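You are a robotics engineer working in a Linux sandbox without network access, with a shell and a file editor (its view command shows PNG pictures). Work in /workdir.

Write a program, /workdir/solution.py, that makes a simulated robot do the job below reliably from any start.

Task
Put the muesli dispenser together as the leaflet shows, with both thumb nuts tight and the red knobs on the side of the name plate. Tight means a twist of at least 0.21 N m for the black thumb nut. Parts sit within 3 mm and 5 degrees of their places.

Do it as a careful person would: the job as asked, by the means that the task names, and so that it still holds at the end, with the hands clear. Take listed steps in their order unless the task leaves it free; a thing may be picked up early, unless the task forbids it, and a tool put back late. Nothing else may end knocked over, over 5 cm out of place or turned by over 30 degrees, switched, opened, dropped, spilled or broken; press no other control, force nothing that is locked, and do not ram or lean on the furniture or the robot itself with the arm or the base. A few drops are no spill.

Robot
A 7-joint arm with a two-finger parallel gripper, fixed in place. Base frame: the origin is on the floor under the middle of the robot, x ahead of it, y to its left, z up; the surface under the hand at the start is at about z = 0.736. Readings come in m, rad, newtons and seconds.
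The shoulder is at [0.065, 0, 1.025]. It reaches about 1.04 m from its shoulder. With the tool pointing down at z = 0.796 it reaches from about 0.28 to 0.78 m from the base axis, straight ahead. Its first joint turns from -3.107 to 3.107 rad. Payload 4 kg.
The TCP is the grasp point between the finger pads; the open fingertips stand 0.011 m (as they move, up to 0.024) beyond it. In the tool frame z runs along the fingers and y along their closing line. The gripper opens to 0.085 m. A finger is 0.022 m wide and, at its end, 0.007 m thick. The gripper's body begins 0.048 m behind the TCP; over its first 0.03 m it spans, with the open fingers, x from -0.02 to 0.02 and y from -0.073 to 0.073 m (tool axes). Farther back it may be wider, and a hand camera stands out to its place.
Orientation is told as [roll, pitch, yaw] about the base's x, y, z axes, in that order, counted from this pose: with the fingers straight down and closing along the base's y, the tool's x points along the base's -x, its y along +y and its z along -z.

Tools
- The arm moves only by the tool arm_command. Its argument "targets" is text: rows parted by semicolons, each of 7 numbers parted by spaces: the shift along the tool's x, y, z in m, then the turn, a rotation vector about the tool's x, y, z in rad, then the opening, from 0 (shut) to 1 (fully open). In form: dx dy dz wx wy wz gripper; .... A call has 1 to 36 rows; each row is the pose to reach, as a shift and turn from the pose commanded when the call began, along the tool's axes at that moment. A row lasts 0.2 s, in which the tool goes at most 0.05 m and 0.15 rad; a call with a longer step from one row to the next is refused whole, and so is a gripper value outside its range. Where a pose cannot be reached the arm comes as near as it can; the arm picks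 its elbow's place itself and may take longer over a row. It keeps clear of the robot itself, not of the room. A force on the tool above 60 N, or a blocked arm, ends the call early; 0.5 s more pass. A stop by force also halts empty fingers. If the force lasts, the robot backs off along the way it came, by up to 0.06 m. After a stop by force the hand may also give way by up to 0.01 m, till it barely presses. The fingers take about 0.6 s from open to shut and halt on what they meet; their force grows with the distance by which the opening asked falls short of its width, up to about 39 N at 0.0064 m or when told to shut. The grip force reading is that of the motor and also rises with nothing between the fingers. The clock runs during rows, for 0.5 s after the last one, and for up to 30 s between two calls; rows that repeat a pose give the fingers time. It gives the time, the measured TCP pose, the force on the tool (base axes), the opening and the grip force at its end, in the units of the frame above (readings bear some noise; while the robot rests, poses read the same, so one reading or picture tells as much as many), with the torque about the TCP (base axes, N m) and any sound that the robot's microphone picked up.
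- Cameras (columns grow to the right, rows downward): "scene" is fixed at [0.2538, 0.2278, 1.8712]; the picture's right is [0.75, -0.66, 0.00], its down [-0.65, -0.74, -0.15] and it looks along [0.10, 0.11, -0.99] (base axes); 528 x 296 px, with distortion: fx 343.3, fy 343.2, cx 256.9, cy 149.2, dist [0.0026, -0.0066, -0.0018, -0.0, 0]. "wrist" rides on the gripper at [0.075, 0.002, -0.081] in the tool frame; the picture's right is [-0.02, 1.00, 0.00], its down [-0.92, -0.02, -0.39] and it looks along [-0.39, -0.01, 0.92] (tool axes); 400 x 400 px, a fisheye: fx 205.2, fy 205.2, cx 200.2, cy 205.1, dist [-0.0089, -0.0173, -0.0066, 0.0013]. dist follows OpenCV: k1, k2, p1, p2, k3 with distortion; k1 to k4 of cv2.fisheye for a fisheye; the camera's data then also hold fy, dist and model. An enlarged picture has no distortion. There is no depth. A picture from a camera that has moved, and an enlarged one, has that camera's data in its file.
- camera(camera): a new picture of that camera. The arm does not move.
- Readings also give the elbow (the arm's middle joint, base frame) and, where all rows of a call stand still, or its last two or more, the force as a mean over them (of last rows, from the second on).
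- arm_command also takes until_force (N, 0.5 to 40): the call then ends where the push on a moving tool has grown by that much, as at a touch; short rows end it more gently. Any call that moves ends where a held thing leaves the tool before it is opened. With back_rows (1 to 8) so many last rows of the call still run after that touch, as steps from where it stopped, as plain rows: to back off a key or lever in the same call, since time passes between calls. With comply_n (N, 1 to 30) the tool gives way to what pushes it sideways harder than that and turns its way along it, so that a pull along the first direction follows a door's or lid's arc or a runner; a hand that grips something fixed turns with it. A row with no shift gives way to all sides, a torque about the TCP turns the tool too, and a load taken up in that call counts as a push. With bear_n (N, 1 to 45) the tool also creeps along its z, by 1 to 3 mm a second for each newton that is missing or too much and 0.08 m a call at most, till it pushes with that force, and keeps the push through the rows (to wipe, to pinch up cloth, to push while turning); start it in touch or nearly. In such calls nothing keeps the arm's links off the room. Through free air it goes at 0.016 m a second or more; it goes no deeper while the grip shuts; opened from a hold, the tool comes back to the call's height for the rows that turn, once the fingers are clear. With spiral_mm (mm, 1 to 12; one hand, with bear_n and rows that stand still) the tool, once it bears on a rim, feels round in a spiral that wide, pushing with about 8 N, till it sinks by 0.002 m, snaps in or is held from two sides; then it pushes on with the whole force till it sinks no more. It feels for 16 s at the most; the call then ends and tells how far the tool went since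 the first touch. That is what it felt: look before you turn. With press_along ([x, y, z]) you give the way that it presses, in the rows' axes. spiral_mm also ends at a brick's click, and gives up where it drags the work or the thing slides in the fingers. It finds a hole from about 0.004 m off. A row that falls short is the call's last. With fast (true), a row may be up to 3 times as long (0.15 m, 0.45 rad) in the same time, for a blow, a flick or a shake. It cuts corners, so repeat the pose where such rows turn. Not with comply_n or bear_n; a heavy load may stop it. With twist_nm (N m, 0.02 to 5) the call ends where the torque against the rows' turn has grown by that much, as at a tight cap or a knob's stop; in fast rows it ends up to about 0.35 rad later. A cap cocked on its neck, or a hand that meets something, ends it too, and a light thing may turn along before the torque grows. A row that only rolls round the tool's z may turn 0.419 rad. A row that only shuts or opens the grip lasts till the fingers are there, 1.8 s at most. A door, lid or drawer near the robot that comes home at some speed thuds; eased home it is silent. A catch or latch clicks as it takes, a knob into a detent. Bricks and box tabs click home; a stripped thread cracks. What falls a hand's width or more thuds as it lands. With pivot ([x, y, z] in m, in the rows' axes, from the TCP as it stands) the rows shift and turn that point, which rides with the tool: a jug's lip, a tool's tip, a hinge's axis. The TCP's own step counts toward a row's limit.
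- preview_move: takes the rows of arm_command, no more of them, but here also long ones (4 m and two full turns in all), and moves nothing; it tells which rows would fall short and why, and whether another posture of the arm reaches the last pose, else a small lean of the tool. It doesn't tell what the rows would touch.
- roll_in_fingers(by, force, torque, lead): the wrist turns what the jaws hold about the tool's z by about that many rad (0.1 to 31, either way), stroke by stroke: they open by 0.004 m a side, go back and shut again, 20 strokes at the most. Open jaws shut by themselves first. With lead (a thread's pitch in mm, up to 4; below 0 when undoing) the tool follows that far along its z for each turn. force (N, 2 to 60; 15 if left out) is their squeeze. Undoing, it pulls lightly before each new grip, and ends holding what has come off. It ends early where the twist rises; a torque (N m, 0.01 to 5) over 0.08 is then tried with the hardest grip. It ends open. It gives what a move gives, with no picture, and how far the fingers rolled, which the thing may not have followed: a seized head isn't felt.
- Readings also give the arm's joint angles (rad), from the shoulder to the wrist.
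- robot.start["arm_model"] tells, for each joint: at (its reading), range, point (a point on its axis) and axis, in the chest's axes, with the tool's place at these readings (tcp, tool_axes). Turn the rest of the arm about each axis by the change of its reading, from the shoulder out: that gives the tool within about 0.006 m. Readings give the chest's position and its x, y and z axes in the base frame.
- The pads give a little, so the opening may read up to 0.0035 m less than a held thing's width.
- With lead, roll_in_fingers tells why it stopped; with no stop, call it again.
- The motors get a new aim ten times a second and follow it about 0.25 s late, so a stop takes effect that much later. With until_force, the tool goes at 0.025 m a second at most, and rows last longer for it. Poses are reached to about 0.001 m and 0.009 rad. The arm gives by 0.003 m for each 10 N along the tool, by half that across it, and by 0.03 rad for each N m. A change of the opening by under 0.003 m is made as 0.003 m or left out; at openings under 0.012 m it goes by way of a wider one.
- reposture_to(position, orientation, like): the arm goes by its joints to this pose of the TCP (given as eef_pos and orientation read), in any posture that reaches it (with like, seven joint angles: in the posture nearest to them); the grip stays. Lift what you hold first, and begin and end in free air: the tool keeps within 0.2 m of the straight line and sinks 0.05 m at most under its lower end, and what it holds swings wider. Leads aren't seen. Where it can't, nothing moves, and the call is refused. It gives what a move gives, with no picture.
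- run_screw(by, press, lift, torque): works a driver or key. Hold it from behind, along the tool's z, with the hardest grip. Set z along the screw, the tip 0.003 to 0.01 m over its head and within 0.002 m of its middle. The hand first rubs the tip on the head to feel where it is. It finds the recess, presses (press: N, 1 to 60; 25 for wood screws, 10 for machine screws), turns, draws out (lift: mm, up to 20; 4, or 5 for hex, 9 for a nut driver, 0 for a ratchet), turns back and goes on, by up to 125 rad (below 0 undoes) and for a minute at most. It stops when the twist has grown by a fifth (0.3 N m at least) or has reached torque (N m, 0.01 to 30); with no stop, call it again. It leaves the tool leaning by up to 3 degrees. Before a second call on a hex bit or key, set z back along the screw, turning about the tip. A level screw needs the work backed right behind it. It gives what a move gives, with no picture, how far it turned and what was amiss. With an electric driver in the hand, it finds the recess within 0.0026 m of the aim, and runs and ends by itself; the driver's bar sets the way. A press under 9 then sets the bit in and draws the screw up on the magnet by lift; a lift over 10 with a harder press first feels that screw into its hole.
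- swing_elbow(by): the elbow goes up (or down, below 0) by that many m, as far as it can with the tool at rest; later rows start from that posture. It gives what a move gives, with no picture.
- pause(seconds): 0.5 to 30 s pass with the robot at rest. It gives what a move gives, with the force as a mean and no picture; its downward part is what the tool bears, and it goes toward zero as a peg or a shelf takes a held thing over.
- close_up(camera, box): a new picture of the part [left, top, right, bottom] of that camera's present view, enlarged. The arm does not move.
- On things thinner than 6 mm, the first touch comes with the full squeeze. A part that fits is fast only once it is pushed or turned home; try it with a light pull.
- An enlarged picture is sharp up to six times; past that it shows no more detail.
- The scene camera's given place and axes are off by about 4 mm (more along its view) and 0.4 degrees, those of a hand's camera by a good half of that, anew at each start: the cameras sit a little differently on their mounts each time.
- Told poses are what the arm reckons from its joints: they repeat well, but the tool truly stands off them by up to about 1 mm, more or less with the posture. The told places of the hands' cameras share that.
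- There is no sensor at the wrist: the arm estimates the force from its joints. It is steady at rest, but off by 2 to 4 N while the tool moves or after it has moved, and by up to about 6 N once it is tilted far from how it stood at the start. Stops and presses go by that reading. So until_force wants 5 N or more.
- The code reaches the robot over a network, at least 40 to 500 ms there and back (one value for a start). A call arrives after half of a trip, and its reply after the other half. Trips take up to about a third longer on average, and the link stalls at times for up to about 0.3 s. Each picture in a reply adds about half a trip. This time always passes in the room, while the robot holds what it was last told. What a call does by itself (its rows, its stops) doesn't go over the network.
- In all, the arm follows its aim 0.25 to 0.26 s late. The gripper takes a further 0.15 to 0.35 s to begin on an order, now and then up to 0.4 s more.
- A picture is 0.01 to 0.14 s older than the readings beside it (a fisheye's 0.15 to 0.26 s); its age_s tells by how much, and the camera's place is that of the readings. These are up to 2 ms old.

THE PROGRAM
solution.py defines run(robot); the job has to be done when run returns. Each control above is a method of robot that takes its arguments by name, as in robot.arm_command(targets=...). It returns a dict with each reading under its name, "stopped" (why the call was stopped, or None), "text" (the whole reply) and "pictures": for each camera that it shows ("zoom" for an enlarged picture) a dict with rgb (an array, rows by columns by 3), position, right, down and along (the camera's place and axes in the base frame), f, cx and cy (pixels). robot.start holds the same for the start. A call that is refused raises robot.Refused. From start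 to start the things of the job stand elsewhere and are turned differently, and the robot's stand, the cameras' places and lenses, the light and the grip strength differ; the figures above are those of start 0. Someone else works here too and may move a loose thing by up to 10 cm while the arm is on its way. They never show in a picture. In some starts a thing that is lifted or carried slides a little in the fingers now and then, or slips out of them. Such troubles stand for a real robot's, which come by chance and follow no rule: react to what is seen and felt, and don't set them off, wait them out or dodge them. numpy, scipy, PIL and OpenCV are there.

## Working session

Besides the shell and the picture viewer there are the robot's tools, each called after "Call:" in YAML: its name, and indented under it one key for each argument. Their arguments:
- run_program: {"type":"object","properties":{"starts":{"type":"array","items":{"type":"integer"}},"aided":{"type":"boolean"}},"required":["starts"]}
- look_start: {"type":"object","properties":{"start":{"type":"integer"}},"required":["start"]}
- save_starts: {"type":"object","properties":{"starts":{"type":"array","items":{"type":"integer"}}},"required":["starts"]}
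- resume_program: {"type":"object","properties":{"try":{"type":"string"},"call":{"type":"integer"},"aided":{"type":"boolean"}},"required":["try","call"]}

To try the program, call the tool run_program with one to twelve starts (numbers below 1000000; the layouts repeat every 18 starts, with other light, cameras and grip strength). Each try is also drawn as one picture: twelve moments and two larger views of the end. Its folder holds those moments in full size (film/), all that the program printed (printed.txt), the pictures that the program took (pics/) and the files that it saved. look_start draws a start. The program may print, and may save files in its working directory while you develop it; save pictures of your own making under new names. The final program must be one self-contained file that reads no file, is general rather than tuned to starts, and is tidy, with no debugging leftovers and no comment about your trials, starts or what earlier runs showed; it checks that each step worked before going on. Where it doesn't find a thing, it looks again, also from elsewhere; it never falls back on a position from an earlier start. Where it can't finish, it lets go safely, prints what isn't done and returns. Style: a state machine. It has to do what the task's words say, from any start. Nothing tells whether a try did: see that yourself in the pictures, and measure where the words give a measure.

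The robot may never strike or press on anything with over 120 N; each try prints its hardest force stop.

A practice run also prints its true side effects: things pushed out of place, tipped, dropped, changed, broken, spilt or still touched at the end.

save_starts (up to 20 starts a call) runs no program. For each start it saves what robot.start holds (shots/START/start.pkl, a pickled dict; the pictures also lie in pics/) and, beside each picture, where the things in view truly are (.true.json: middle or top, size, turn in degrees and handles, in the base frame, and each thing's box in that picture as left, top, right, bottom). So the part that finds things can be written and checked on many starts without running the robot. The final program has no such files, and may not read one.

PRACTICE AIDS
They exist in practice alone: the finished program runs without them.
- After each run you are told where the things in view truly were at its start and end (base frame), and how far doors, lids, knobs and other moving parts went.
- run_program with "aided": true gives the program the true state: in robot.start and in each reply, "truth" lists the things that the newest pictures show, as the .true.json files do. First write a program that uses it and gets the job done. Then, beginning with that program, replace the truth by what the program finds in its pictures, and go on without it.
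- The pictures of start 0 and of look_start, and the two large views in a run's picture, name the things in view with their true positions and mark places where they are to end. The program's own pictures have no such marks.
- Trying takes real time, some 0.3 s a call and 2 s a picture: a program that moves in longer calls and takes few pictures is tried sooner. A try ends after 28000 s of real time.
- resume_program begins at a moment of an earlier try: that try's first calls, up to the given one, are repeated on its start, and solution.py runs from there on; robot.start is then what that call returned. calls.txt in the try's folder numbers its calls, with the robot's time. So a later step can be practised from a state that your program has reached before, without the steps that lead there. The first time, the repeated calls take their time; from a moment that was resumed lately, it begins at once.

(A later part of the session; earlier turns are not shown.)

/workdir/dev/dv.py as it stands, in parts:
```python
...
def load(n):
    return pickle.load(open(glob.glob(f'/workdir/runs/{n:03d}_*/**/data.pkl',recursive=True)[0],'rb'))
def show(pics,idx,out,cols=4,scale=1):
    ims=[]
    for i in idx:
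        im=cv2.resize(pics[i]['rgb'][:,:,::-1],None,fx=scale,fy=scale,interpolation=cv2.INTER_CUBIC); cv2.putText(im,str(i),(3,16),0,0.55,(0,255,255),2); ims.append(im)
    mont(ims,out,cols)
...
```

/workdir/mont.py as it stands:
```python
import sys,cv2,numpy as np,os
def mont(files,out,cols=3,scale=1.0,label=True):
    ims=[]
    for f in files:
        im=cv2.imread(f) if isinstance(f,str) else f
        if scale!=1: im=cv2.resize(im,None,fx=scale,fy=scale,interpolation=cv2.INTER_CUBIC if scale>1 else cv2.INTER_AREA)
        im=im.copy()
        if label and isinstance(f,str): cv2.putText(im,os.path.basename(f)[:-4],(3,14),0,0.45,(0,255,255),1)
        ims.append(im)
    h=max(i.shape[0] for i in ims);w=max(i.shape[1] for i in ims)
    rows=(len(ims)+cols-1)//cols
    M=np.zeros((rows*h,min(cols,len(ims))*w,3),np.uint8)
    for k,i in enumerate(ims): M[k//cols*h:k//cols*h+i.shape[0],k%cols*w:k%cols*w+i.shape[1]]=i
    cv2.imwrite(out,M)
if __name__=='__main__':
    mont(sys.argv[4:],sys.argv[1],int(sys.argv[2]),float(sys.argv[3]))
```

```bash
cd /workdir && cat src/c_parts.py src/d_vision.py
```

```text
# ------------------------------------------------ the kit, in mm at full size

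PLATE_TOP, POST_X, COLLAR_TOP, STUD_TOP = 12.0, 135.0, 130.0, 148.0
PAN_FLOOR, PAN_TOP = 2.5, 18.0
TAB_X, TAB_TOP = 88.0, 32.0
DECK_TOP, WINDOW_X = 10.0, 58.0
NUT_TOP, NUT_FLATS = 16.0, 27.0
CHUTE_SHOULDER, CHUTE_AXLE, CHUTE_TOP = 28.0, 54.0, 90.0
WHEEL_AXLE = 18.3
HOPPER_FLANGE, HOPPER_TOP = 10.0, 136.0
LID_BRIM, LID_TOP = 8.0, 36.0
ALONG_Y = frame(rotation=turn([-math.pi / 2, 0, 0]))
SIDES = (-1, 1)


def base_shape():
    """The name plate is on the side of -y."""
    shape = Shape(5)
    shape.block((-155, 155), (-75, 75), (0, PLATE_TOP), rounding=1)
    shape.block((-70, 70), (-75.5, -62), (1, PLATE_TOP + 0.3), RED)
    for side in SIDES:
        shape.block((-79.7, 79.7), (side * 56.5, side * 59.6), (PLATE_TOP, 20), DARK)
        shape.block((side * 111.5, side * 114.6), (-39.8, 39.8), (PLATE_TOP, 20), DARK)
        post = frame((side * POST_X, 0, 0))
        shape.drum(9, (PLATE_TOP, COLLAR_TOP - 4), place=post)
        shape.drum(15, (COLLAR_TOP - 4, COLLAR_TOP), place=post, spacing=2)
        shape.drum(4, (COLLAR_TOP, STUD_TOP - 2), place=post, spacing=1.5)
        shape.drum(4, (STUD_TOP - 2, STUD_TOP), place=post, top_radius=3, spacing=2)
    return shape


def pan_shape():
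    shape = Shape(4)
    shape.prism(level(oblong(109.7, 54.8, 6), 0.3), level(oblong(109.7, 54.8, 6), PAN_TOP - 0.5), DARK, ribs=False)
    shape.solids.clear()
    shape.solid(np.vstack([level(oblong(109.7, 54.8, 6), z) for z in (0.3, PAN_FLOOR)]), DARK)
    outer, inner = oblong(109.7, 54.8, 6), oblong(107.3, 52.4, 3.6)
    for k in range(4):
        for run in (np.arange(4 * k, 4 * k + 4), np.arange(4 * k - 1, 4 * k + 1)):
            wall = np.vstack([outer[run], inner[run]])
            shape.solid(np.vstack([level(wall, 0.3), level(wall, PAN_TOP - 0.5)]), DARK)
    return shape


def grate_shape():
    shape = Shape(3)
    shape.solid(np.vstack([level(oblong(103.5, 48.5, 11), z) for z in (9.5, 11.5)]), PLAIN)
    shape.edge(level(oblong(102.3, 47.3, 10.5), 10.4), closed=True, radius=1.5, always=True)
    for side in SIDES:
        shape.block((side * (TAB_X - 1.5), side * (TAB_X + 1.5)), (-16, 16), (11, TAB_TOP), rounding=1)
        for foot in SIDES:
            shape.drum(2.8, (0, 9), place=frame((side * 96, foot * 41, 0)), spacing=6)
    for x in (np.arange(22) - 10.5) * 9:
        shape.edge([(x, -42, 11.2), (x, 42, 11.2)], radius=1.1, always=True, spacing=21)
    return shape


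def deck_shape():
    shape = Shape(4)
    height = (0.2, DECK_TOP - 0.3)
    shape.block((-34.2, 34.2), (-37.8, 37.8), height, RED)
    for side in SIDES:
        shape.block((side * 81.8, side * 99.7), (-37.8, 37.8), height, RED)
        shape.block((side * 99.7, side * 152.9), (-17.9, 17.9), height, RED)
        for rim in SIDES:
            shape.block((side * 34.2, side * 81.8), (rim * 23.8, rim * 37.8), height, RED)
        shape.drum(4.45, (DECK_TOP - 2, DECK_TOP - 0.25), DARK, frame((side * POST_X, 0, 0)), 4.45, 1.5)
    return shape


def nut_shape():
    shape = Shape(1.2)
    shape.drum(11, (0, 4), DARK, spacing=3)
    shape.prism(level(circle(14, 12), 4), level(circle(14, 12), NUT_TOP), DARK)
    shape.edge(level(circle(4), NUT_TOP), closed=True, always=True)
    return shape


def chute_shape():
    """The slots are in the walls at either end of y."""
    shape = Shape(2.5)
    floor = CHUTE_SHOULDER + 4
    shape.prism(level(oblong(20, 20), 0), level(oblong(23, 23), 16))
    shape.block((-23, 23), (-23, 23), (16, CHUTE_SHOULDER))
    shape.block((-29, 29), (-29, 29), (CHUTE_SHOULDER, floor))
    cheek = [(4.5, floor), (25, floor), (25, CHUTE_TOP), (7.4, CHUTE_TOP), (4.5, CHUTE_TOP - 5)]
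    for side in SIDES:
        shape.block((side * 25, side * 29), (-29, 29), (floor, CHUTE_TOP))
        shape.block((-4.5, 4.5), (side * 25, side * 29), (floor, CHUTE_AXLE - 4))
        for half in SIDES:
            shape.prism(*[np.array([(half * x, side * y, z) for x, z in cheek]) for y in (25, 29)])
    return shape


def wheel_shape():
    """About the middle of the paddles; the knob is on the side of -y."""
    shape = Shape(2.5)
    for k in range(3):
        shape.block((-20.5, 20.5), (-22, 22), (-1.55, 1.55), RED, frame(rotation=turn([0, k * math.pi / 3, 0])), 1.4)
    shape.drum(7, (-22, 22), RED, ALONG_Y)
    shape.drum(4, (-40, 34), PLAIN, ALONG_Y)
    shape.drum(14, (-43, -40), RED, ALONG_Y)
    shape.block((-4, 4), (-63.1, -42), (-14.1, 14.1), RED, rounding=3.6)
    return shape


def hopper_shape():
    shape = Shape(4)
    shape.drum(23.6, (0, HOPPER_FLANGE), top_radius=24.4)
    shape.drum(31.1, (HOPPER_FLANGE, 14))
    shape.drum(26, (14, 51), top_radius=49.6)
    shape.drum(50, (52, HOPPER_TOP - 0.3))
    shape.drum(50.35, (51.3, 54.2), DARK)
    shape.drum(50.35, (128.9, HOPPER_TOP - 0.35), DARK)
    shape.edge(level(circle(47, 72), HOPPER_TOP), closed=True, always=True)
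    return shape


def lid_shape():
    shape = Shape(3)
    shape.drum(43.5, (0, LID_BRIM), top_radius=46, spacing=6)
    shape.drum(52.1, (LID_BRIM, 11))
    shape.drum(51.5, (11, 15.5), top_radius=11.5)
    shape.drum(11.9, (15.5, LID_TOP - 2), DARK, spacing=1.5)
    shape.drum(11.9, (LID_TOP - 2, LID_TOP), DARK, top_radius=10, spacing=1.5)
    return shape


def leaflet_shape():
    """A board that leans back toward +y, taken as solid down to the table."""
    shape = Shape(12)
    profile = [(-104, 0), (-104, 4), (61, 287), (66, 284), (104, 0)]
    shape.solid(np.array([(x, y, z) for x in (-227, 227) for y, z in profile], float), WHITE)
    shape.edge([(-227, -104, 4), (227, -104, 4), (227, 61, 287), (-227, 61, 287)], closed=True, always=True)
    return shape


SHAPES = {"base": base_shape(), "pan": pan_shape(), "grate": grate_shape(), "deck": deck_shape(),
          "nut": nut_shape(), "chute": chute_shape(), "wheel": wheel_shape(), "hopper": hopper_shape(),
          "lid": lid_shape(), "leaflet": leaflet_shape()}


# ------------------------------------------------------------ the hand's form

FULL_OPENING = 0.0853
HAND_SHAPES = {}


def fingertip(opening):
    """How far the fingertips stand beyond the TCP: the linkage carries them out as it shuts."""
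    return math.sqrt(0.0575 ** 2 - (0.037 - (FULL_OPENING - opening) / 2) ** 2) - 0.033


def hand_shape(opening):
    """Fingers, linkage, body, wrist and the boxes of the cameras, about the TCP."""
    half, tip = opening / MM / 2, fingertip(opening) / MM
    swing = 0.8 * (1 - opening / FULL_OPENING)
    knuckle = np.array([30.6 + 31.5 * math.cos(swing) + 4.1 * math.sin(swing),
                        -83.5 + 31.5 * math.sin(swing) - 4.1 * math.cos(swing)])
    shape = Shape(7)

    def plate(outline, depth):
        for side in SIDES:
            shape.prism(*[np.array([(x, side * y, z) for y, z in outline]) for x in (-depth, depth)], HAND)

    plate([(half, tip), (half + 7.5, tip), (half + 7.5, tip - 37.5), (half, tip - 37.5)], 11)
    plate([(half + 7, tip - 5), (half + 13, tip - 7), (half + 14.5, tip - 38), (half + 7, tip - 38)], 7.5)
    plate([(half + 2, tip - 39), (half + 13, tip - 38), (half + 30, tip - 47), knuckle + (7, 0),
           knuckle + (2, -7), (10, -85), (6, -75)], 19.5)
    shape.block((-31, 31), (-43, 43), (-112, -68), HAND, rounding=12)
    shape.block((-16, 16), (-20, 20), (-80, -57), HAND)
    shape.drum(38, (-140, -85), HAND, spacing=10)
    shape.drum(42, (-350, -140), HAND, spacing=20)
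    shape.block((30, 92), (-47, 47), (-152, -118), HAND)
    shape.block((-66, -30), (-25, 25), (-113, -66), HAND)
    shape.block((-18, 18), (-23, 23), (-16, 16), HAND, frame((86, 0, -93), turn([0, -0.43, 0])))
    shape.block((30, 80), (-10, 10), (-115, -88), HAND)
    return shape


def hand_at(pose, opening):
    key = round(min(max(opening, 0), FULL_OPENING) / MM)
    if key not in HAND_SHAPES:
        HAND_SHAPES[key] = hand_shape(key * MM)
    return Body("hand", HAND_SHAPES[key], pose)


# -------------------------------------------------------------------- vision

class Lens:
    """One camera: its data, and how it truly sits against its told place."""

    def __init__(self, name, picture):
        self.name, self.data = name, picture
        self.error = np.eye(4)

    def pixel(self, local):
        """Where a point in the camera's axes shows in the whole picture."""
        data, side = self.data, max(norm(local[:2]), 1e-9)
        angle = math.atan2(side, local[2])
        if data.get("model") == "fisheye":
            spread = angle * (1 + sum(k * angle ** (2 * i + 2) for i, k in enumerate(data["dist"])))
        else:
            spread = math.tan(min(angle, 1.4))
        return np.array([data["cx"], data["cy"]]) + data["f"] * spread * local[:2] / side


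def told_pose(picture):
    axes = np.array([picture["right"], picture["down"], picture["along"]], float).T
    left, _, right = np.linalg.svd(axes)
    return frame(picture["position"], left @ right)


class View:
    """An enlarged picture, with the hand as it stood then."""

    def __init__(self, picture, lens, hand):
        self.lens, self.hand, self.told = lens, hand, told_pose(picture)
        self.focal, self.middle = picture["f"], np.array([picture["cx"], picture["cy"]])
        self.image = cv2.GaussianBlur(picture["rgb"].astype(np.float32), (0, 0), 0.7)
        self.limits = np.array(self.image.shape[1::-1])

    @property
    def pose(self):
        return self.told @ self.lens.error

    def project(self, points):
        local = carry(inverse(self.pose), points)
        depth = np.maximum(local[..., 2], 1e-4)
        return self.focal * local[..., :2] / depth[..., None] + self.middle, depth

    def rays(self, pixels):
        return unit(level((pixels - self.middle) / self.focal, 1)) @ self.pose[:3, :3].T

    def shows(self, pixels, margin=3):
        return ((pixels > margin) & (pixels < self.limits - 1 - margin)).all(-1)

    def colours(self, pixels):
        return cv2.remap(self.image, pixels.astype(np.float32), None, cv2.INTER_LINEAR,
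                         borderMode=cv2.BORDER_REPLICATE)

    def first_hits(self, pixels, bodies):
        eye, rays = self.pose[:3, 3], self.rays(pixels)
        depth, paint = np.full(len(rays), 9.0), np.full(len(rays), PLAIN)
        for body in bodies:
            offset = body.centre - eye
            if (offset @ offset - (rays @ offset) ** 2 < body.reach ** 2).any():
                body.first_hits(eye, rays, depth, paint)
        return depth, paint


class Outline:
    """The edge points of a body that a view should show, and the contrast expected across each."""

    def __init__(self, view, body, others):
        self.view, self.body = view, body
        shape, eye = body.shape, view.pose[:3, 3]
        points, directions = body.skin(), shape.directions @ body.pose[:3, :3].T
        radii = (shape.radii * body.size * MM)[:, None]
        side = np.cross(directions, points - eye)
        sine = np.clip(radii / np.maximum(np.linalg.norm(side, axis=1, keepdims=True), 1e-6), -1, 1)
        points = points + radii * (unit(side) * np.sqrt(1 - sine ** 2) + np.cross(directions, unit(side)) * sine)
        pixels, depth = view.project(points)
        run = (view.project(points + directions * 1e-4)[0] - pixels) * (depth / view.focal / 1e-4)[:, None]
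        index = np.flatnonzero(view.shows(pixels) & (np.linalg.norm(run, axis=1) > 0.2))
        points, pixels, depth = points[index], pixels[index], depth[index]
        normals = unit(run[index][:, ::-1] * (1, -1))
        step = normals * np.maximum(0.8, 0.45 * MM * view.focal / depth)[:, None]
        distance = np.linalg.norm(points - eye, axis=1)

        def both_sides(bodies, times=1):
            found = view.first_hits(np.vstack([pixels - times * step, pixels + times * step]), bodies)
            return found[0].reshape(2, -1), found[1].reshape(2, -1)

        own, own_paint = both_sides([body])
        rest, rest_paint = both_sides(others)
        paint = np.where(own < rest, own_paint, rest_paint)
        slack = 4 * MM + np.sqrt(2 * np.abs(radii[index, 0]) * np.linalg.norm(step, axis=1) * depth / view.focal)
        behind = own.max(0) > distance + slack
        painted = (own_paint[0] != own_paint[1]) & (np.abs(own - distance).min(0) < slack)
        covered = np.minimum(rest, both_sides([view.hand], 5)[0]).min(0) < distance - slack
        keep = (behind & (own.min(0) < distance + slack) | painted | shape.always[index]) & ~covered
        dark, red = (paint == DARK).astype(int) - (paint == WHITE), (paint == RED).astype(int)
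        self.index = index[keep]
        self.local, self.normals = body.local(points[keep]), normals[keep]
        self.lighter = np.sign(dark[0] - dark[1])[keep]
        self.redder = np.where(self.lighter == 0, (red[1] - red[0])[keep], 0)
        self.found = self.strength = None

    def __len__(self):
        return len(self.local)

    def contrasts(self, span):
        """How much of the expected contrast there is at each pixel step across each edge point."""
        pixels = self.view.project(self.body.point(self.local))[0]
        across = pixels[:, None] + self.normals[:, None] * np.arange(-span - 1, span + 2)[:, None]
        run = (self.normals[:, ::-1] * (1, -1))[:, None]
        colours = sum(self.view.colours(across + run * k) for k in (-2.4, -1.2, 0, 1.2, 2.4)) / 5
        light = cv2.blur(colours.mean(2), (15, 1), borderType=cv2.BORDER_REPLICATE)[:, 1:-1] + 25
        change = (colours[:, 2:] - colours[:, :-2]) / light[..., None]
        contrast = np.sqrt(change.mean(2) ** 2 + 3 * change.var(2))
        redness = change[..., 0] - change[..., 1:].mean(2)
        contrast = np.where(self.redder[:, None] != 0, 1.5 * self.redder[:, None] * redness, contrast)
        contrast = np.where(self.lighter[:, None] != 0, self.lighter[:, None] * change[..., 0], contrast)
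        return pixels, contrast * self.view.shows(across[:, 1:-1], 1)

    def match(self, distance):
        """Note the strongest picture edges within that distance of each edge point."""
        depth = np.median(self.view.project(self.body.point(self.local))[1])
        span = int(np.clip(distance * self.view.focal / depth, 4, 40))
        pixels, contrast = self.contrasts(span)
        left, mid, right = contrast[:, :-2], contrast[:, 1:-1], contrast[:, 2:]
        peaks = np.where((mid >= left) & (mid > right) & (mid > 0.035), mid, 0)
        fine = np.clip((left - right) / (2 * np.minimum(left - 2 * mid + right, -1e-6)), -0.5, 0.5)
        best = np.argsort(-peaks, axis=1)[:, :4]
        peaks = np.take_along_axis(peaks, best, 1)
        self.strength = peaks / (peaks + 0.12) * np.sqrt(peaks / (peaks[:, :1] + 1e-9))
        self.found = (pixels * self.normals).sum(1)[:, None] + best + np.take_along_axis(fine, best, 1) - span + 1

    def misses(self, blur):
        """For each point: pixels to its edge, the trust in that edge, and pixels gained per shift."""
        view = self.view
        points = self.body.point(self.local)
        pixels, depth = view.project(points)
        gaps = self.found - (pixels * self.normals).sum(1)[:, None]
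        spread = np.maximum(blur * view.focal / depth, 0.7)
        trust = self.strength * np.exp(-0.5 * (gaps / spread[:, None]) ** 2)
        best = trust.argmax(1)[:, None]
        trust = np.take_along_axis(trust, best, 1)[:, 0]
        slope = np.column_stack([self.normals * view.focal, -((pixels - view.middle) * self.normals).sum(1)])
        slope = slope / depth[:, None] @ view.pose[:3, :3].T
        return points, np.take_along_axis(gaps, best, 1)[:, 0], trust, spread, slope


def twist_columns(pose, points, slope):
    """Pixels gained per shift and turn of a frame, in its own axes."""
    return np.hstack([slope @ pose[:3, :3], np.cross(points - pose[:3, 3], slope) @ pose[:3, :3]])


def twisted(pose, twist):
    return pose @ frame(twist[:3], turn(twist[3:6]))
```

```bash
cd /workdir && cat src/f_arm.py dev/dv.py dev/mdl.py; sed -n '/^def run/,$p' solution.py
```

```text
# ----------------------------------------------------------------------- arm

SHOULDER = np.array([0.06, 0.0, 1.025])
UPPER_ARM, FOREARM, HAND_LENGTH = 0.4208, 0.3143, 0.3095
STRETCH = 0.727
ROW_SHIFT, ROW_TURN, ROW_TIME, MOST_ROWS = 0.046, 0.138, 0.2, 36


def polar_of(pose):
    """A tool pose as bearing, radius, height, lean (two numbers) and spin, about the first joint."""
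    offset = pose[:3, 3] - SHOULDER
    bearing = math.atan2(offset[1], offset[0])
    axes = turn(-UP * bearing) @ pose[:3, :3]
    lean = shortest_turn(-UP, axes[:, 2])
    axes = turn(-lean) @ axes
    return np.array([bearing, norm(offset[:2]), pose[2, 3], lean[0], lean[1], math.atan2(axes[1, 0], axes[0, 0])])


def pose_of(polar):
    bearing, radius, height, lean_x, lean_y, spin = polar
    position = (SHOULDER[0] + radius * math.cos(bearing), radius * math.sin(bearing), height)
    return frame(position, turn(UP * bearing) @ turn([lean_x, lean_y, 0]) @ turn(UP * spin) @ np.diag([1.0, -1, -1]))


def wrist_of(pose):
    return pose[:3, 3] - HAND_LENGTH * pose[:3, 2]


def joints_for(pose):
    """The joint angles for a tool pose with the elbow on top, or None out of reach."""
    wrist = wrist_of(pose) - SHOULDER
    span = norm(wrist)
    if not 0.26 < span < STRETCH:
        return None
    bend = math.acos((span ** 2 - UPPER_ARM ** 2 - FOREARM ** 2) / (2 * UPPER_ARM * FOREARM))
    rise = math.acos(wrist[2] / span) - math.asin(FOREARM * math.sin(bend) / span)
    bearing = math.atan2(wrist[1], wrist[0])
    hand = (turn(UP * bearing) @ turn([0, rise + bend, 0])).T @ pose[:3, :3] @ np.diag([-1.0, -1, 1])
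    return np.array([bearing, rise, 0.0, bend, -math.atan2(hand[1, 2], hand[0, 2]),
                     math.acos(np.clip(hand[2, 2], -1, 1)), -math.atan2(hand[2, 1], -hand[2, 0])])


def strain(pose):
    """A cost that grows toward the ends of the joints' ranges; infinite beyond them."""
    joints = joints_for(pose)
    if joints is None or abs(joints[6]) > 2.85 or not 0.3 < joints[5] < 2.0 or abs(joints[4]) > 1.6:
        return math.inf
    if abs(polar_of(pose)[5] - joints[6]) > 1.5:
        return math.inf
    return max(0, 0.6 - joints[3]) + max(0, abs(joints[6]) - 2.4) + 2 * max(0, joints[5] - 1.85)


def within_reach(pose):
    """The pose, drawn toward the robot and leaned as far as it takes to reach it."""
    polar = polar_of(pose)
    for _ in range(150):
        joints = joints_for(pose_of(polar))
        if joints is None:
            polar[1] -= 0.003
        elif joints[5] >= 2.0:
            polar[4] -= 0.01
        else:
            break
    return pose_of(polar)


def arm_spheres(pose):
    """Points along the upper arm and the forearm."""
    joints = joints_for(pose)
    wrist = wrist_of(pose)
    if joints is None:
        return np.linspace(SHOULDER, wrist, 16)
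    elbow = SHOULDER + UPPER_ARM * turn(UP * joints[0]) @ turn([0, joints[1], 0]) @ UP
    return np.vstack([np.linspace(SHOULDER, elbow, 8)[3:], np.linspace(elbow, wrist, 9)])


def paced(path, pace):
    """One pose a row along a finely given path, at that share of top speed, eased at both ends."""
    gaps = [gap_between(a, b) for a, b in zip(path, path[1:])]
    clock = np.cumsum([0] + [max(shift / ROW_SHIFT, angle / ROW_TURN, 1e-9) for shift, angle in gaps]) / pace
    count = math.ceil(clock[-1]) + (2 if clock[-1] * pace > 0.2 else 0)
    speeds = np.minimum(np.minimum(np.arange(count), np.arange(count)[::-1]) + 1, 3)
    poses = []
    for moment in np.cumsum(speeds) / speeds.sum() * clock[-1]:
        k = int(np.clip(np.searchsorted(clock, moment), 1, len(path) - 1))
        poses.append(blend(path[k - 1], path[k], (moment - clock[k - 1]) / (clock[k] - clock[k - 1])))
    return poses


class Arm:
    """Moves the tool to poses in the base frame, and takes pictures."""

    def __init__(self, robot):
        self.robot = robot
        self.note(robot.pause(seconds=0.5))
        self.asked = 1.0
        self.lenses = {name: Lens(name, robot.camera(camera=name)["pictures"][name]) for name in ("wrist", "scene")}
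        self.mount = inverse(self.pose) @ told_pose(self.lenses["wrist"].data)
        self.mount_readings = 1

    def note(self, reply):
        self.reply = reply
        axes = Rotation.from_euler("xyz", reply["orientation"]).as_matrix() @ np.diag([-1.0, 1, -1])
        self.pose = frame(reply["eef_pos"], axes)
        self.opening = reply["gripper_width"]
        self.joints = np.array(reply["joint angles"])
        self.force = np.array(reply.get("mean force", reply["wrist_force"]))
        self.torque = np.array(reply["torque"])
        return reply["stopped"]

    @property
    def hand(self):
        return hand_at(self.pose, self.opening)

    @property
    def eye(self):
        """The wrist camera's pose in the tool's frame."""
        return self.mount @ self.lenses["wrist"].error

    def follow(self, poses, **options):
        """Run the poses as rows. Gives why the arm stopped early, or None."""
        while poses:
            back, rows = inverse(self.pose), []
            for pose in poses[:MOST_ROWS]:
                step = back @ pose
                spin = turn_vector(step[:3, :3])
                if norm(spin) > 2.9:
                    break
                rows.append(" ".join(f"{value:.5f}" for value in (*step[:3, 3], *spin, self.asked)))
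            reached, poses = poses[len(rows) - 1], poses[len(rows):]
            stopped = self.note(self.robot.arm_command(targets="; ".join(rows), **options))
            if stopped:
                return stopped
            if poses:
                poses = paced([self.pose, reached], 0.5) + poses
        return None

    def line(self, goal, speed=0.12, rest=1, **options):
        return self.follow(paced([self.pose, goal], speed * ROW_TIME / ROW_SHIFT) + [goal] * rest, **options)

    def grip(self, opening):
        self.asked = float(np.clip(opening / FULL_OPENING, 0, 1))
        self.follow([self.pose] * 3)

    def look(self, point, radius, camera="wrist"):
        """An enlarged picture of a ball about the point, or None if the camera can't show it."""
        lens = self.lenses[camera]
        eye = self.pose @ self.eye if camera == "wrist" else told_pose(lens.data) @ lens.error
        local = carry(inverse(eye), point)
        if local[2] < 0.45 * norm(local):
            return None
        half = max(lens.data["f"] * math.atan(radius / norm(local)), 24)
        return self.enlarge(camera, lens.pixel(local), half)

    def enlarge(self, camera, middle, half):
        lens = self.lenses[camera]
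        limits = np.tile(lens.data["rgb"].shape[1::-1], 2)
        box = np.clip(np.concatenate([middle - half, middle + half]), 0, limits)
        try:
            picture = self.robot.close_up(camera=camera, box=[int(v) for v in box.round()])["pictures"]["zoom"]
        except self.robot.Refused:
            return None
        if camera == "wrist":
            # The camera's axes are told more finely than the tool's, so they give the tool's pose.
            self.mount_readings += 1
            if self.mount_readings < 16:
                self.mount = blend(self.mount, inverse(self.pose) @ told_pose(picture), 1 / self.mount_readings)
            self.pose = told_pose(picture) @ inverse(self.mount)
        return View(picture, lens, self.hand)

import pickle,sys,cv2,numpy as np,glob
sys.path.insert(0,'/workdir')
from mont import mont
def load(n):
    return pickle.load(open(glob.glob(f'/workdir/runs/{n:03d}_*/**/data.pkl',recursive=True)[0],'rb'))
def show(pics,idx,out,cols=4,scale=1):
    ims=[]
    for i in idx:
        im=cv2.resize(pics[i]['rgb'][:,:,::-1],None,fx=scale,fy=scale,interpolation=cv2.INTER_CUBIC); cv2.putText(im,str(i),(3,16),0,0.55,(0,255,255),2); ims.append(im)
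    mont(ims,out,cols)
exec(open('/workdir/src/a_geom.py').read())
def camT(p): return frame(p['position'],np.array([p['right'],p['down'],p['along']]).T)
def rect(p,T,s,o,u,v,ur,vr,k,corr=np.eye(4),grid=10):
    U,V=np.meshgrid(np.arange(ur[0],ur[1],1/k),np.arange(vr[1],vr[0],-1/k))
    X=(np.array(o)+U[...,None]*np.array(u)+V[...,None]*np.array(v))*s*1e-3
    c=carry(inverse(camT(p)@corr)@T,X)
    im=cv2.remap(p['rgb'][:,:,::-1],(p['f']*c[...,0]/c[...,2]+p['cx']).astype('f4'),(p['f']*c[...,1]/c[...,2]+p['cy']).astype('f4'),cv2.INTER_CUBIC)
    ov=im.copy()
    for a in range(int(np.ceil(ur[0]/grid))*grid,ur[1],grid):
        x=int((a-ur[0])*k); cv2.line(ov,(x,0),(x,9999),(0,255,0),1); cv2.putText(im,str(a),(x-8,10),0,0.33,(255,0,0),1)
    for a in range(int(np.ceil(vr[0]/grid))*grid,vr[1],grid):
        y=int((vr[1]-a)*k); cv2.line(ov,(0,y),(9999,y),(0,255,0),1); cv2.putText(im,str(a),(0,y),0,0.33,(255,0,0),1)
    return cv2.addWeighted(im,0.75,ov,0.25,0)
import sys
from dv import *
for f in ('b_shape','d_vision'): exec(open(f'/workdir/src/{f}.py').read())
ALONG_Y=frame(rotation=turn([-math.pi/2,0,0]))
def base(h=12,rx=80,ry0=57,ry1=60,rz=19,sx0=112,sx1=115,sy=40,nx=70,ny=-64,ny2=-75.4,nz=12.3,px=135,pr=9,cr=15,cz0=126,cz1=130,sr=3.8,top=148,W=75):
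    s=Shape(5)
    s.block((-155,155),(-W,W),(0,h))
    s.block((-nx,nx),(ny2,ny),(0.5,nz),RED)
    for k in(-1,1):
        s.block((-rx,rx),(k*ry0,k*ry1),(h,rz),DARK); s.block((k*sx0,k*sx1),(-sy,sy),(h,rz),DARK)
        p=frame((k*px,0,0)); s.drum(pr,(h,cz0),place=p); s.drum(cr,(cz0,cz1),place=p,spacing=2); s.drum(sr,(cz1,top),place=p,spacing=1.5)
    return s
def pan(L=110,W=55,h=18,c=5,t=3,fl=2,L0=110,W0=55):
    s=Shape(4); s.prism(level(oblong(L0,W0,c),0),level(oblong(L,W,c),h),DARK,ribs=False)
    return s
def grate(L=102.5,W=47.5,c=11,z=10,r=1.6,tx0=87,tx1=90,ty=16,tz0=10,tz=32,pitch=9,wz=11,wr=1,fx=96,fy=41,fr=3):
    s=Shape(3); s.edge(level(oblong(L,W,c),z),True,r,True)
    for k in(-1,1):
        s.block((k*tx0,k*tx1),(-ty,ty),(tz0,tz))
        for j in(-1,1): s.drum(fr,(0,6),place=frame((k*fx,j*fy,0)))
    for i in range(22): s.edge([((i-10.5)*pitch,-40,wz),((i-10.5)*pitch,40,wz)],radius=wr,always=True,spacing=20)
    return s
def deck(L=153,M=100,W=38,E=18,h=10,x0=34,x1=82,w=24,hx=135,hr=4.7):
    s=Shape(4); s.block((-x0,x0),(-W,W),(0,h),RED)
    for k in(-1,1):
        s.block((k*x1,k*M),(-W,W),(0,h),RED); s.block((k*M,k*L),(-E,E),(0,h),RED)
        for j in(-1,1): s.block((k*x0,k*x1),(j*w,j*W),(0,h),RED)
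        s.drum(hr,(h-5,h+0.05),DARK,frame((k*hx,0,0)),spacing=1.5,top_radius=hr)
    return s
def chute(o=29,i=25,z0=28,z1=90,sp=23.3,zs=18,ft=20.5,sw=4.5,sz=50.5,cw=8,cz=85,fl=32):
    s=Shape(2.5)
    s.prism(level(oblong(ft,ft),0),level(oblong(sp,sp),zs)); s.block((-sp,sp),(-sp,sp),(zs,z0)); s.block((-o,o),(-o,o),(z0,fl))
    for k in(-1,1):
        s.block((k*i,k*o),(-o,o),(fl,z1)); s.block((-sw,sw),(k*i,k*o),(fl,sz))
        for j in(-1,1):
            pr=[(sw,fl),(i,fl),(i,z1),(cw,z1),(sw,cz)]
            s.prism(*[np.array([(j*x,k*y,z) for x,z in pr]) for y in(i,o)])
    return s
def wheel(R=20.3,t=1.5,L=22,hub=6,ar=4,a1=36,d0=-39,d1=-43,dr=15,wt=4,wh=14,w1=-62,rr=3,pr=1):
    s=Shape(2)
    for k in range(3): s.block((-R,R),(-L,L),(-t,t),RED,frame(rotation=turn([0,k*math.pi/3,0])),pr)
    s.drum(hub,(-L,L),RED,ALONG_Y); s.drum(ar,(d0,a1),PLAIN,ALONG_Y); s.drum(dr,(d1,d0),RED,ALONG_Y)
    s.block((-wt,wt),(w1,d1+1),(-wh,wh),RED,rounding=rr); return s
def hopper(R=50,top=136,b0=129,r0=51,r1=54,fr=31,f0=10,f1=14,nr=24.4,n0=24,ri=47,cr=26,ni=20):
    s=Shape(3)
    s.drum(R-0.2,(r0,top+0.02)); s.drum(R,(b0,top),DARK); s.drum(R,(r0,r1),DARK)
    s.drum(cr,(f1,r0),top_radius=R-0.2); s.drum(fr,(f0,f1)); s.drum(n0,(0,f0),top_radius=nr)
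    s.edge(level(circle(ri,72),top),True,always=True); pass
    return s
def lid(R=52,z0=6,z1=9,z2=14,kr=11,k1=34,k2=36,k3=9.5,pr=46):
    s=Shape(3); s.drum(pr,(0,z0)); s.drum(R,(z0,z1)); s.drum(R-0.5,(z1,z2),top_radius=kr-0.5); s.drum(kr,(z2,k1),DARK,spacing=1.5); s.drum(kr,(k1,k2),DARK,top_radius=k3,spacing=1.5); return s
def nut(R=14,z0=4,z1=16,br=10,hr=4):
    s=Shape(1); s.drum(br,(0,z0),DARK); s.prism(level(circle(R,12),z0),level(circle(R,12),z1),DARK); s.edge(level(circle(hr),z1),True,always=True); return s
import inspect,json,os
B=dict(base=base,pan=pan,grate=grate,deck=deck,chute=chute,wheel=wheel,hopper=hopper,lid=lid,nut=nut)
def defaults(f): return {k:float(v.default) for k,v in inspect.signature(f).parameters.items()}
def fingers():
    s=Shape(6)
    for k in(-1,1): s.block((-13,13),(k*41,k*60),(-30,13),HAND); s.block((-20,20),(k*10,k*75),(-90,-26),HAND)
    return s
def overlay(ol,k=2):
    v=ol.view; im=cv2.resize(v.image[:,:,::-1].astype('u1'),None,fx=k,fy=k,interpolation=cv2.INTER_CUBIC)
    if len(ol):
        ol.match(0.001); P,g,t,sp,_=ol.misses(0.0004)
        for u,tt in zip(v.project(P)[0],t): cv2.circle(im,tuple(int(x) for x in ((u+0.5)*k-0.5)*8),8,(0,200,0) if tt>0.12 else (255,0,255),-1,cv2.LINE_AA,3)
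    return im
if __name__=='__main__':
    D=load(5); P=D['pics']; idx=dict(base=0,pan=0,grate=0,deck=0,chute=0,wheel=1,hopper=1,lid=1,nut=1); T={}
    for t in D['truth']: T.setdefault(t['name'].split()[-1],[]).append(upright([*t['centre'][:2],0.7386],t['yaw']*DEG))
    S=0.9496; lens=Lens('wrist',{}); F=fingers()
    dims={k:defaults(f) for k,f in B.items()}; d0={k:dict(v) for k,v in dims.items()}
    bodies={k:Body(k,B[k](),T[k][idx[k]],S) for k in B}
    bodies['wheel'].pose=bodies['wheel'].seat((0,13,18.3))
    views=[];st=[]
    for i,p in enumerate(P):
        v=View(p,lens,Body('hand',F,p['tool'])); v.tag='base' if p['tag']=='post' else p['tag']; v.i=i
        if not st or norm(st[-1]-p['position'])>0.002: st.append(p['position'])
        v.st=len(st)-1; views.append(v)
    off=np.zeros((len(st),6)); names=list(B); col={};n=8
    for k in names: col[k]=n; n+=6+len(dims[k])
    sc=n; n+=6*len(st); z0=0.7386
    for it,(rng,blur,dsig) in enumerate([(6,3,.01),(5,2,.01),(4,1.5,.01),(3,1,.01),(3,1,.03),(2,.8,.1),(2,.7,.3),(2,.5,1),(2,.5,2),(1.5,.4,2),(1,.3,2),(1,.25,2),(1,.25,2)]):
        dP={}
        for k in names:
            b=bodies[k]; b.shape=B[k](**dims[k]); b.size=S; dP[k]=[]
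            for d in dims[k]:
                s2=B[k](**{**dims[k],d:dims[k][d]+1e-5}); dP[k].append(((s2.points-b.shape.points)/1e-5,(np.abs(s2.radii)-np.abs(b.shape.radii))/1e-5))
        ols=[Outline(v,bodies[v.tag],[b for k,b in bodies.items() if k!=v.tag]) for v in views]; ols=[o for o in ols if len(o)>3]
        for o in ols:
            o.match(rng*MM); rd=unit(o.local-o.body.shape.points[o.index]); o.dP=np.array([a[o.index]+r[o.index,None]*rd for a,r in dP[o.view.tag]])
        for inner in range(4):
            H=np.zeros((n,n));g=np.zeros(n);stat={}
            for o in ols:
                X,gap,tr,sp,sl=o.misses(blur*MM); b=o.body; k=b.kind; v=o.view
                Jc=-twist_columns(v.pose,X,sl)
                J=np.hstack([Jc,((X-b.position)*sl).sum(1)[:,None]/S,sl[:,2:3],twist_columns(b.pose,X,sl),np.einsum('dnk,nk->nd',o.dP,sl@b.pose[:3,:3])*S*MM,Jc])
                c=np.r_[0:8,col[k]:col[k]+6+len(dims[k]),sc+6*v.st:sc+6*v.st+6]; w=tr/sp**2*0.5
                H[np.ix_(c,c)]+=J.T@(J*w[:,None]); g[c]+=J.T@(w*gap); stat.setdefault(k,[]).extend(tr>0.12)
            sig=np.r_[[.003]*3,[.005]*3,float(sys.argv[1]),float(sys.argv[2])];cur=np.zeros(8)
            for k in names:
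                sig=np.r_[sig,.01,.01,.001 if k=='wheel' else 1e-7,*([.02]*2 if k=='wheel' else [1e-6]*2),1e-6 if k in('hopper','lid') else .1,[dsig]*len(dims[k])]; cur=np.r_[cur,np.zeros(6),[dims[k][d]-d0[k][d] for d in dims[k]]]
            sig=np.r_[sig,np.tile([.0004]*3+[.0012]*3,len(st))];cur=np.r_[cur,off.ravel()]
            Hh=H+np.diag(sig**-2.); x=np.linalg.solve(Hh,g-cur/sig**2)
            lens.error=twisted(lens.error,x[:6]); S+=x[6]; z0+=x[7]; dx=x[sc:].reshape(-1,6); off+=dx
            for v in views: v.told=twisted(v.told,dx[v.st])
            for k in names:
                b=bodies[k]; b.pose=raised(twisted(b.pose,x[col[k]:col[k]+6]),x[7]); b.size=S
                for j,d in enumerate(dims[k]): dims[k][d]+=x[col[k]+6+j]
            for o in ols: k=o.body.kind; o.local=o.local+np.einsum('dnk,d->nk',o.dP,x[col[k]+6:col[k]+6+len(dims[k])])
    sd=np.sqrt(np.diag(np.linalg.inv(Hh)))
    print('S',S,'z0',z0,'cam',lens.error[:3,3].round(4),turn_vector(lens.error[:3,:3]).round(4),'station rms',(off.std(0)*1e3).round(2))
    for k in names:
        print(k,'%.2f'%np.mean(stat[k]),bodies[k].position.round(4),(turn_vector(bodies[k].pose[:3,:3])/DEG).round(1),' '.join('%s=%.2f%s'%(d,v,'?' if sd[col[k]+6+j]>.5 else '') for j,(d,v) in enumerate(dims[k].items())))
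    for o in ols: cv2.imwrite(f'/workdir/tmp/o{o.view.i}.png',overlay(o,1.25))
def run(robot):
    import pickle
    pics=[];truth={}
    cu=robot.close_up
    class R:
        def __getattr__(s,k): return getattr(robot,k)
        def close_up(s,**k):
            r=cu(**k); pics.append(dict(r['pictures']['zoom'],tool=a.pose,width=a.opening,cam=k['camera'],tag=tag,truth=r.get('truth'))); return r
    a=Arm(R()); log=open('log.txt','w')
    sc=told_pose(a.lenses['scene'].data); z0=0.741
    aim=sc[:3,3]+sc[:3,2]*(z0-sc[2,3])/sc[2,2]; b0=math.atan2(aim[1],aim[0]-0.06)
    def swing(G,rest=2):
        p,q=polar_of(a.pose),polar_of(G)
        a.follow(paced([pose_of(p+(q-p)*t) for t in np.linspace(0,1,30)],1)+[G]*rest)
        print(((a.pose-G)[:3,3]*1e3).round(1),a.joints,joints_for(G).round(2),a.reply['stopped'],file=log)
    st=[(b0+d*DEG,0.60) for d in(55,33,11,-11,-33,-55)]+[(b0+d*DEG,0.33) for d in(-51,-17,17,51)]
    G=[pose_of([b,r,z0+0.39,0,-15*DEG,0]) for b,r in st]
    a.line(within_reach(raised(a.pose,z0+0.39-a.pose[2,3])))
    o=Rotation.from_matrix(G[0][:3,:3]@np.diag([-1.,1,-1])).as_euler('xyz')
    try: a.note(robot.reposture_to(position=G[0][:3,3].tolist(),orientation=o.tolist(),like=joints_for(G[0]).tolist()))
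    except robot.Refused as e: print('refused',e)
    for i,g in enumerate(G):
        swing(g); tag='survey'; e=a.pose@a.eye; p=e[:3,3].copy(); p[2]=z0; p[:2]+=unit((p-SHOULDER)[:2])*0.04
        a.look(p,0.23)
        if i==0:
            tag='scene'; a.enlarge('scene',np.array([264,148]),np.array([264,148]))
            tag='leaflet'; b=np.array(robot.start['truth'][0]['centre']); b[:2]+=unit(b[:2])*0.29; b[2]=0.88; a.look(b,0.25,'scene')
    b=np.array(robot.start['truth'][0]['centre']); b[2]=z0+0.03
    pb=polar_of(frame(b,np.diag([1.,-1,-1])))
    for spin,h,lean,dr in((2.5,0.27,0,0),(1.3,0.22,0.3,-0.1),(0,0.36,0.1,0),(-1.3,0.22,0.0,-0.03),(-2.5,0.26,0.4,-0.1)):
        swing(within_reach(pose_of([pb[0],min(pb[1]+dr,0.58),z0+h,0,-lean,spin]))); tag='cal'; a.look(b,0.15)
    tag='finger'; a.look(carry(a.pose,(0,0,-0.005)),0.055); a.grip(0); a.look(carry(a.pose,(0,0,0.005)),0.025)
    if abs(b[0]-0.512)<0.0006:
        tag='x'
        for d in [(0.03,0,0),(0,0,0),(0,0,0),(0,0.03,0),(0,0,0),(0,0,-0.02),(0,0,0),(.001,0,0),(0,0,0),(-.0003,0,0),(-.0003,0,0),(-.0003,0,0),(0,.0003,0),(0,.0003,0),(0,-.0003,0),(0,0,-.003),(0,0,-.003),(0,0,.003),(0,0,0,0,0,.003),(0,0,0,0,0,.003),(0,0,0,0,0,-.003),(0,0,0,.003,0,0),(0,0,0,-.003,0,0),(0,0,0,0,0,0.3),(0,0,0)]:
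            d=np.r_[d,0,0,0][:6]; P=a.pose; g=frame(P[:3,3]+d[:3],turn(d[3:])@P[:3,:3]); a.line(g); M=a.pose; a.look(b,0.1)
            print('fine',d*1e3,((a.pose-P)[:3,3]*1e3).round(2),(turn_vector(a.pose[:3,:3]@P[:3,:3].T)*1e3).round(1),'| reading-cam',((M-a.pose)[:3,3]*1e3).round(1),(turn_vector(M[:3,:3]@a.pose[:3,:3].T)*1e3).round(1),a.force,a.torque,file=log)
    pickle.dump(dict(pics=pics,truth=robot.start['truth'],mount=a.mount),open('data.pkl','wb')); log.close()
```

View /workdir/start0/pics/000_scene.png

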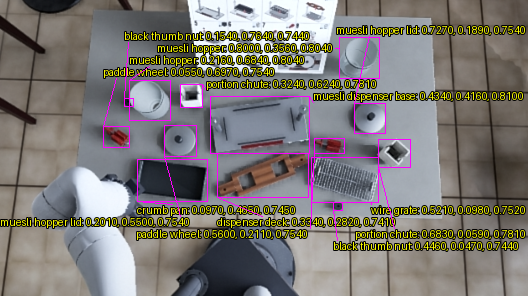

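```bash
cd /workdir && cat mont.py && python3 -c "
import pickle,json
D=pickle.load(open('runs/007_start0/data.pkl','rb'))
for t in D['truth']: print(t)
print([ (p['tag'],p['rgb'].shape,round(p['f'])) for p in D['pics']])
import sys; sys.path.insert(0,'dev')
from dv import *
show(D['pics'],[i for i,p in enumerate(D['pics']) if p['tag'] in('survey','cal')],'tmp/m.png',5,0.75)
"
```

```text
import sys,cv2,numpy as np,os
def mont(files,out,cols=3,scale=1.0,label=True):
    ims=[]
    for f in files:
        im=cv2.imread(f) if isinstance(f,str) else f
        if scale!=1: im=cv2.resize(im,None,fx=scale,fy=scale,interpolation=cv2.INTER_CUBIC if scale>1 else cv2.INTER_AREA)
        im=im.copy()
        if label and isinstance(f,str): cv2.putText(im,os.path.basename(f)[:-4],(3,14),0,0.45,(0,255,255),1)
        ims.append(im)
    h=max(i.shape[0] for i in ims);w=max(i.shape[1] for i in ims)
    rows=(len(ims)+cols-1)//cols
    M=np.zeros((rows*h,min(cols,len(ims))*w,3),np.uint8)
    for k,i in enumerate(ims): M[k//cols*h:k//cols*h+i.shape[0],k%cols*w:k%cols*w+i.shape[1]]=i
    cv2.imwrite(out,M)
if __name__=='__main__':
    mont(sys.argv[4:],sys.argv[1],int(sys.argv[2]),float(sys.argv[3]))
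{'name': 'muesli dispenser base', 'centre': [0.434, 0.416, 0.81], 'size': [0.309, 0.15, 0.148], 'yaw': -33.0, 'tilt': 0, 'foot_top_z': [0.736, 0.883]}
{'name': 'crumb pan', 'centre': [0.097, 0.465, 0.745], 'size': [0.219, 0.11, 0.018], 'yaw': -49.0, 'tilt': 0, 'foot_top_z': [0.736, 0.754]}
{'name': 'wire grate', 'centre': [0.521, 0.098, 0.752], 'size': [0.207, 0.098, 0.032], 'yaw': -58.0, 'tilt': 0, 'foot_top_z': [0.736, 0.768]}
{'name': 'dispenser deck', 'centre': [0.334, 0.282, 0.741], 'size': [0.305, 0.076, 0.01], 'yaw': 160.0, 'tilt': 0, 'foot_top_z': [0.736, 0.746]}
{'name': 'portion chute', 'centre': [0.324, 0.624, 0.781], 'size': [0.058, 0.058, 0.09], 'yaw': -127.0, 'tilt': 0, 'foot_top_z': [0.736, 0.826]}
{'name': 'paddle wheel', 'centre': [0.055, 0.697, 0.754], 'size': [0.041, 0.098, 0.037], 'yaw': -166.0, 'tilt': 0, 'foot_top_z': [0.736, 0.773]}
{'name': 'muesli hopper', 'centre': [0.216, 0.684, 0.804], 'size': [0.1, 0.1, 0.136], 'yaw': -48.0, 'tilt': 0, 'foot_top_z': [0.736, 0.871]}
{'name': 'muesli hopper lid', 'centre': [0.201, 0.55, 0.754], 'size': [0.104, 0.104, 0.036], 'yaw': -2.0, 'tilt': 0, 'foot_top_z': [0.736, 0.772]}
{'name': 'portion chute', 'centre': [0.683, 0.059, 0.781], 'size': [0.058, 0.058, 0.09], 'yaw': -175.0, 'tilt': 0, 'foot_top_z': [0.736, 0.826]}
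{'name': 'paddle wheel', 'centre': [0.56, 0.211, 0.754], 'size': [0.041, 0.098, 0.037], 'yaw': -144.0, 'tilt': 0, 'foot_top_z': [0.736, 0.773]}
{'name': 'muesli hopper', 'centre': [0.8, 0.356, 0.804], 'size': [0.1, 0.1, 0.136], 'yaw': 71.0, 'tilt': 0, 'foot_top_z': [0.736, 0.871]}
{'name': 'muesli hopper lid', 'centre': [0.727, 0.189, 0.754], 'size': [0.104, 0.104, 0.036], 'yaw': 24.0, 'tilt': 0, 'foot_top_z': [0.736, 0.772]}
{'name': 'black thumb nut', 'centre': [0.154, 0.764, 0.744], 'size': [0.028, 0.028, 0.016], 'yaw': 10.0, 'tilt': 0, 'foot_top_z': [0.736, 0.752]}
{'name': 'black thumb nut', 'centre': [0.446, 0.047, 0.744], 'size': [0.028, 0.028, 0.016], 'yaw': -69.0, 'tilt': 0, 'foot_top_z': [0.736, 0.752]}
[('survey', (400, 400, 3), 350), ('scene', (296, 528, 3), 342), ('leaflet', (296, 528, 3), 1062), ('survey', (400, 400, 3), 350), ('survey', (400, 400, 3), 348), ('survey', (400, 400, 3), 348), ('survey', (400, 400, 3), 348), ('survey', (400, 400, 3), 348), ('survey', (400, 400, 3), 347), ('survey', (400, 400, 3), 346), ('survey', (400, 400, 3), 348), ('survey', (400, 400, 3), 350), ('cal', (400, 400, 3), 377), ('cal', (400, 400, 3), 320), ('cal', (400, 400, 3), 514), ('cal', (400, 400, 3), 301), ('cal', (400, 400, 3), 394), ('finger', (400, 400, 3), 255), ('finger', (400, 400, 3), 785)]
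```

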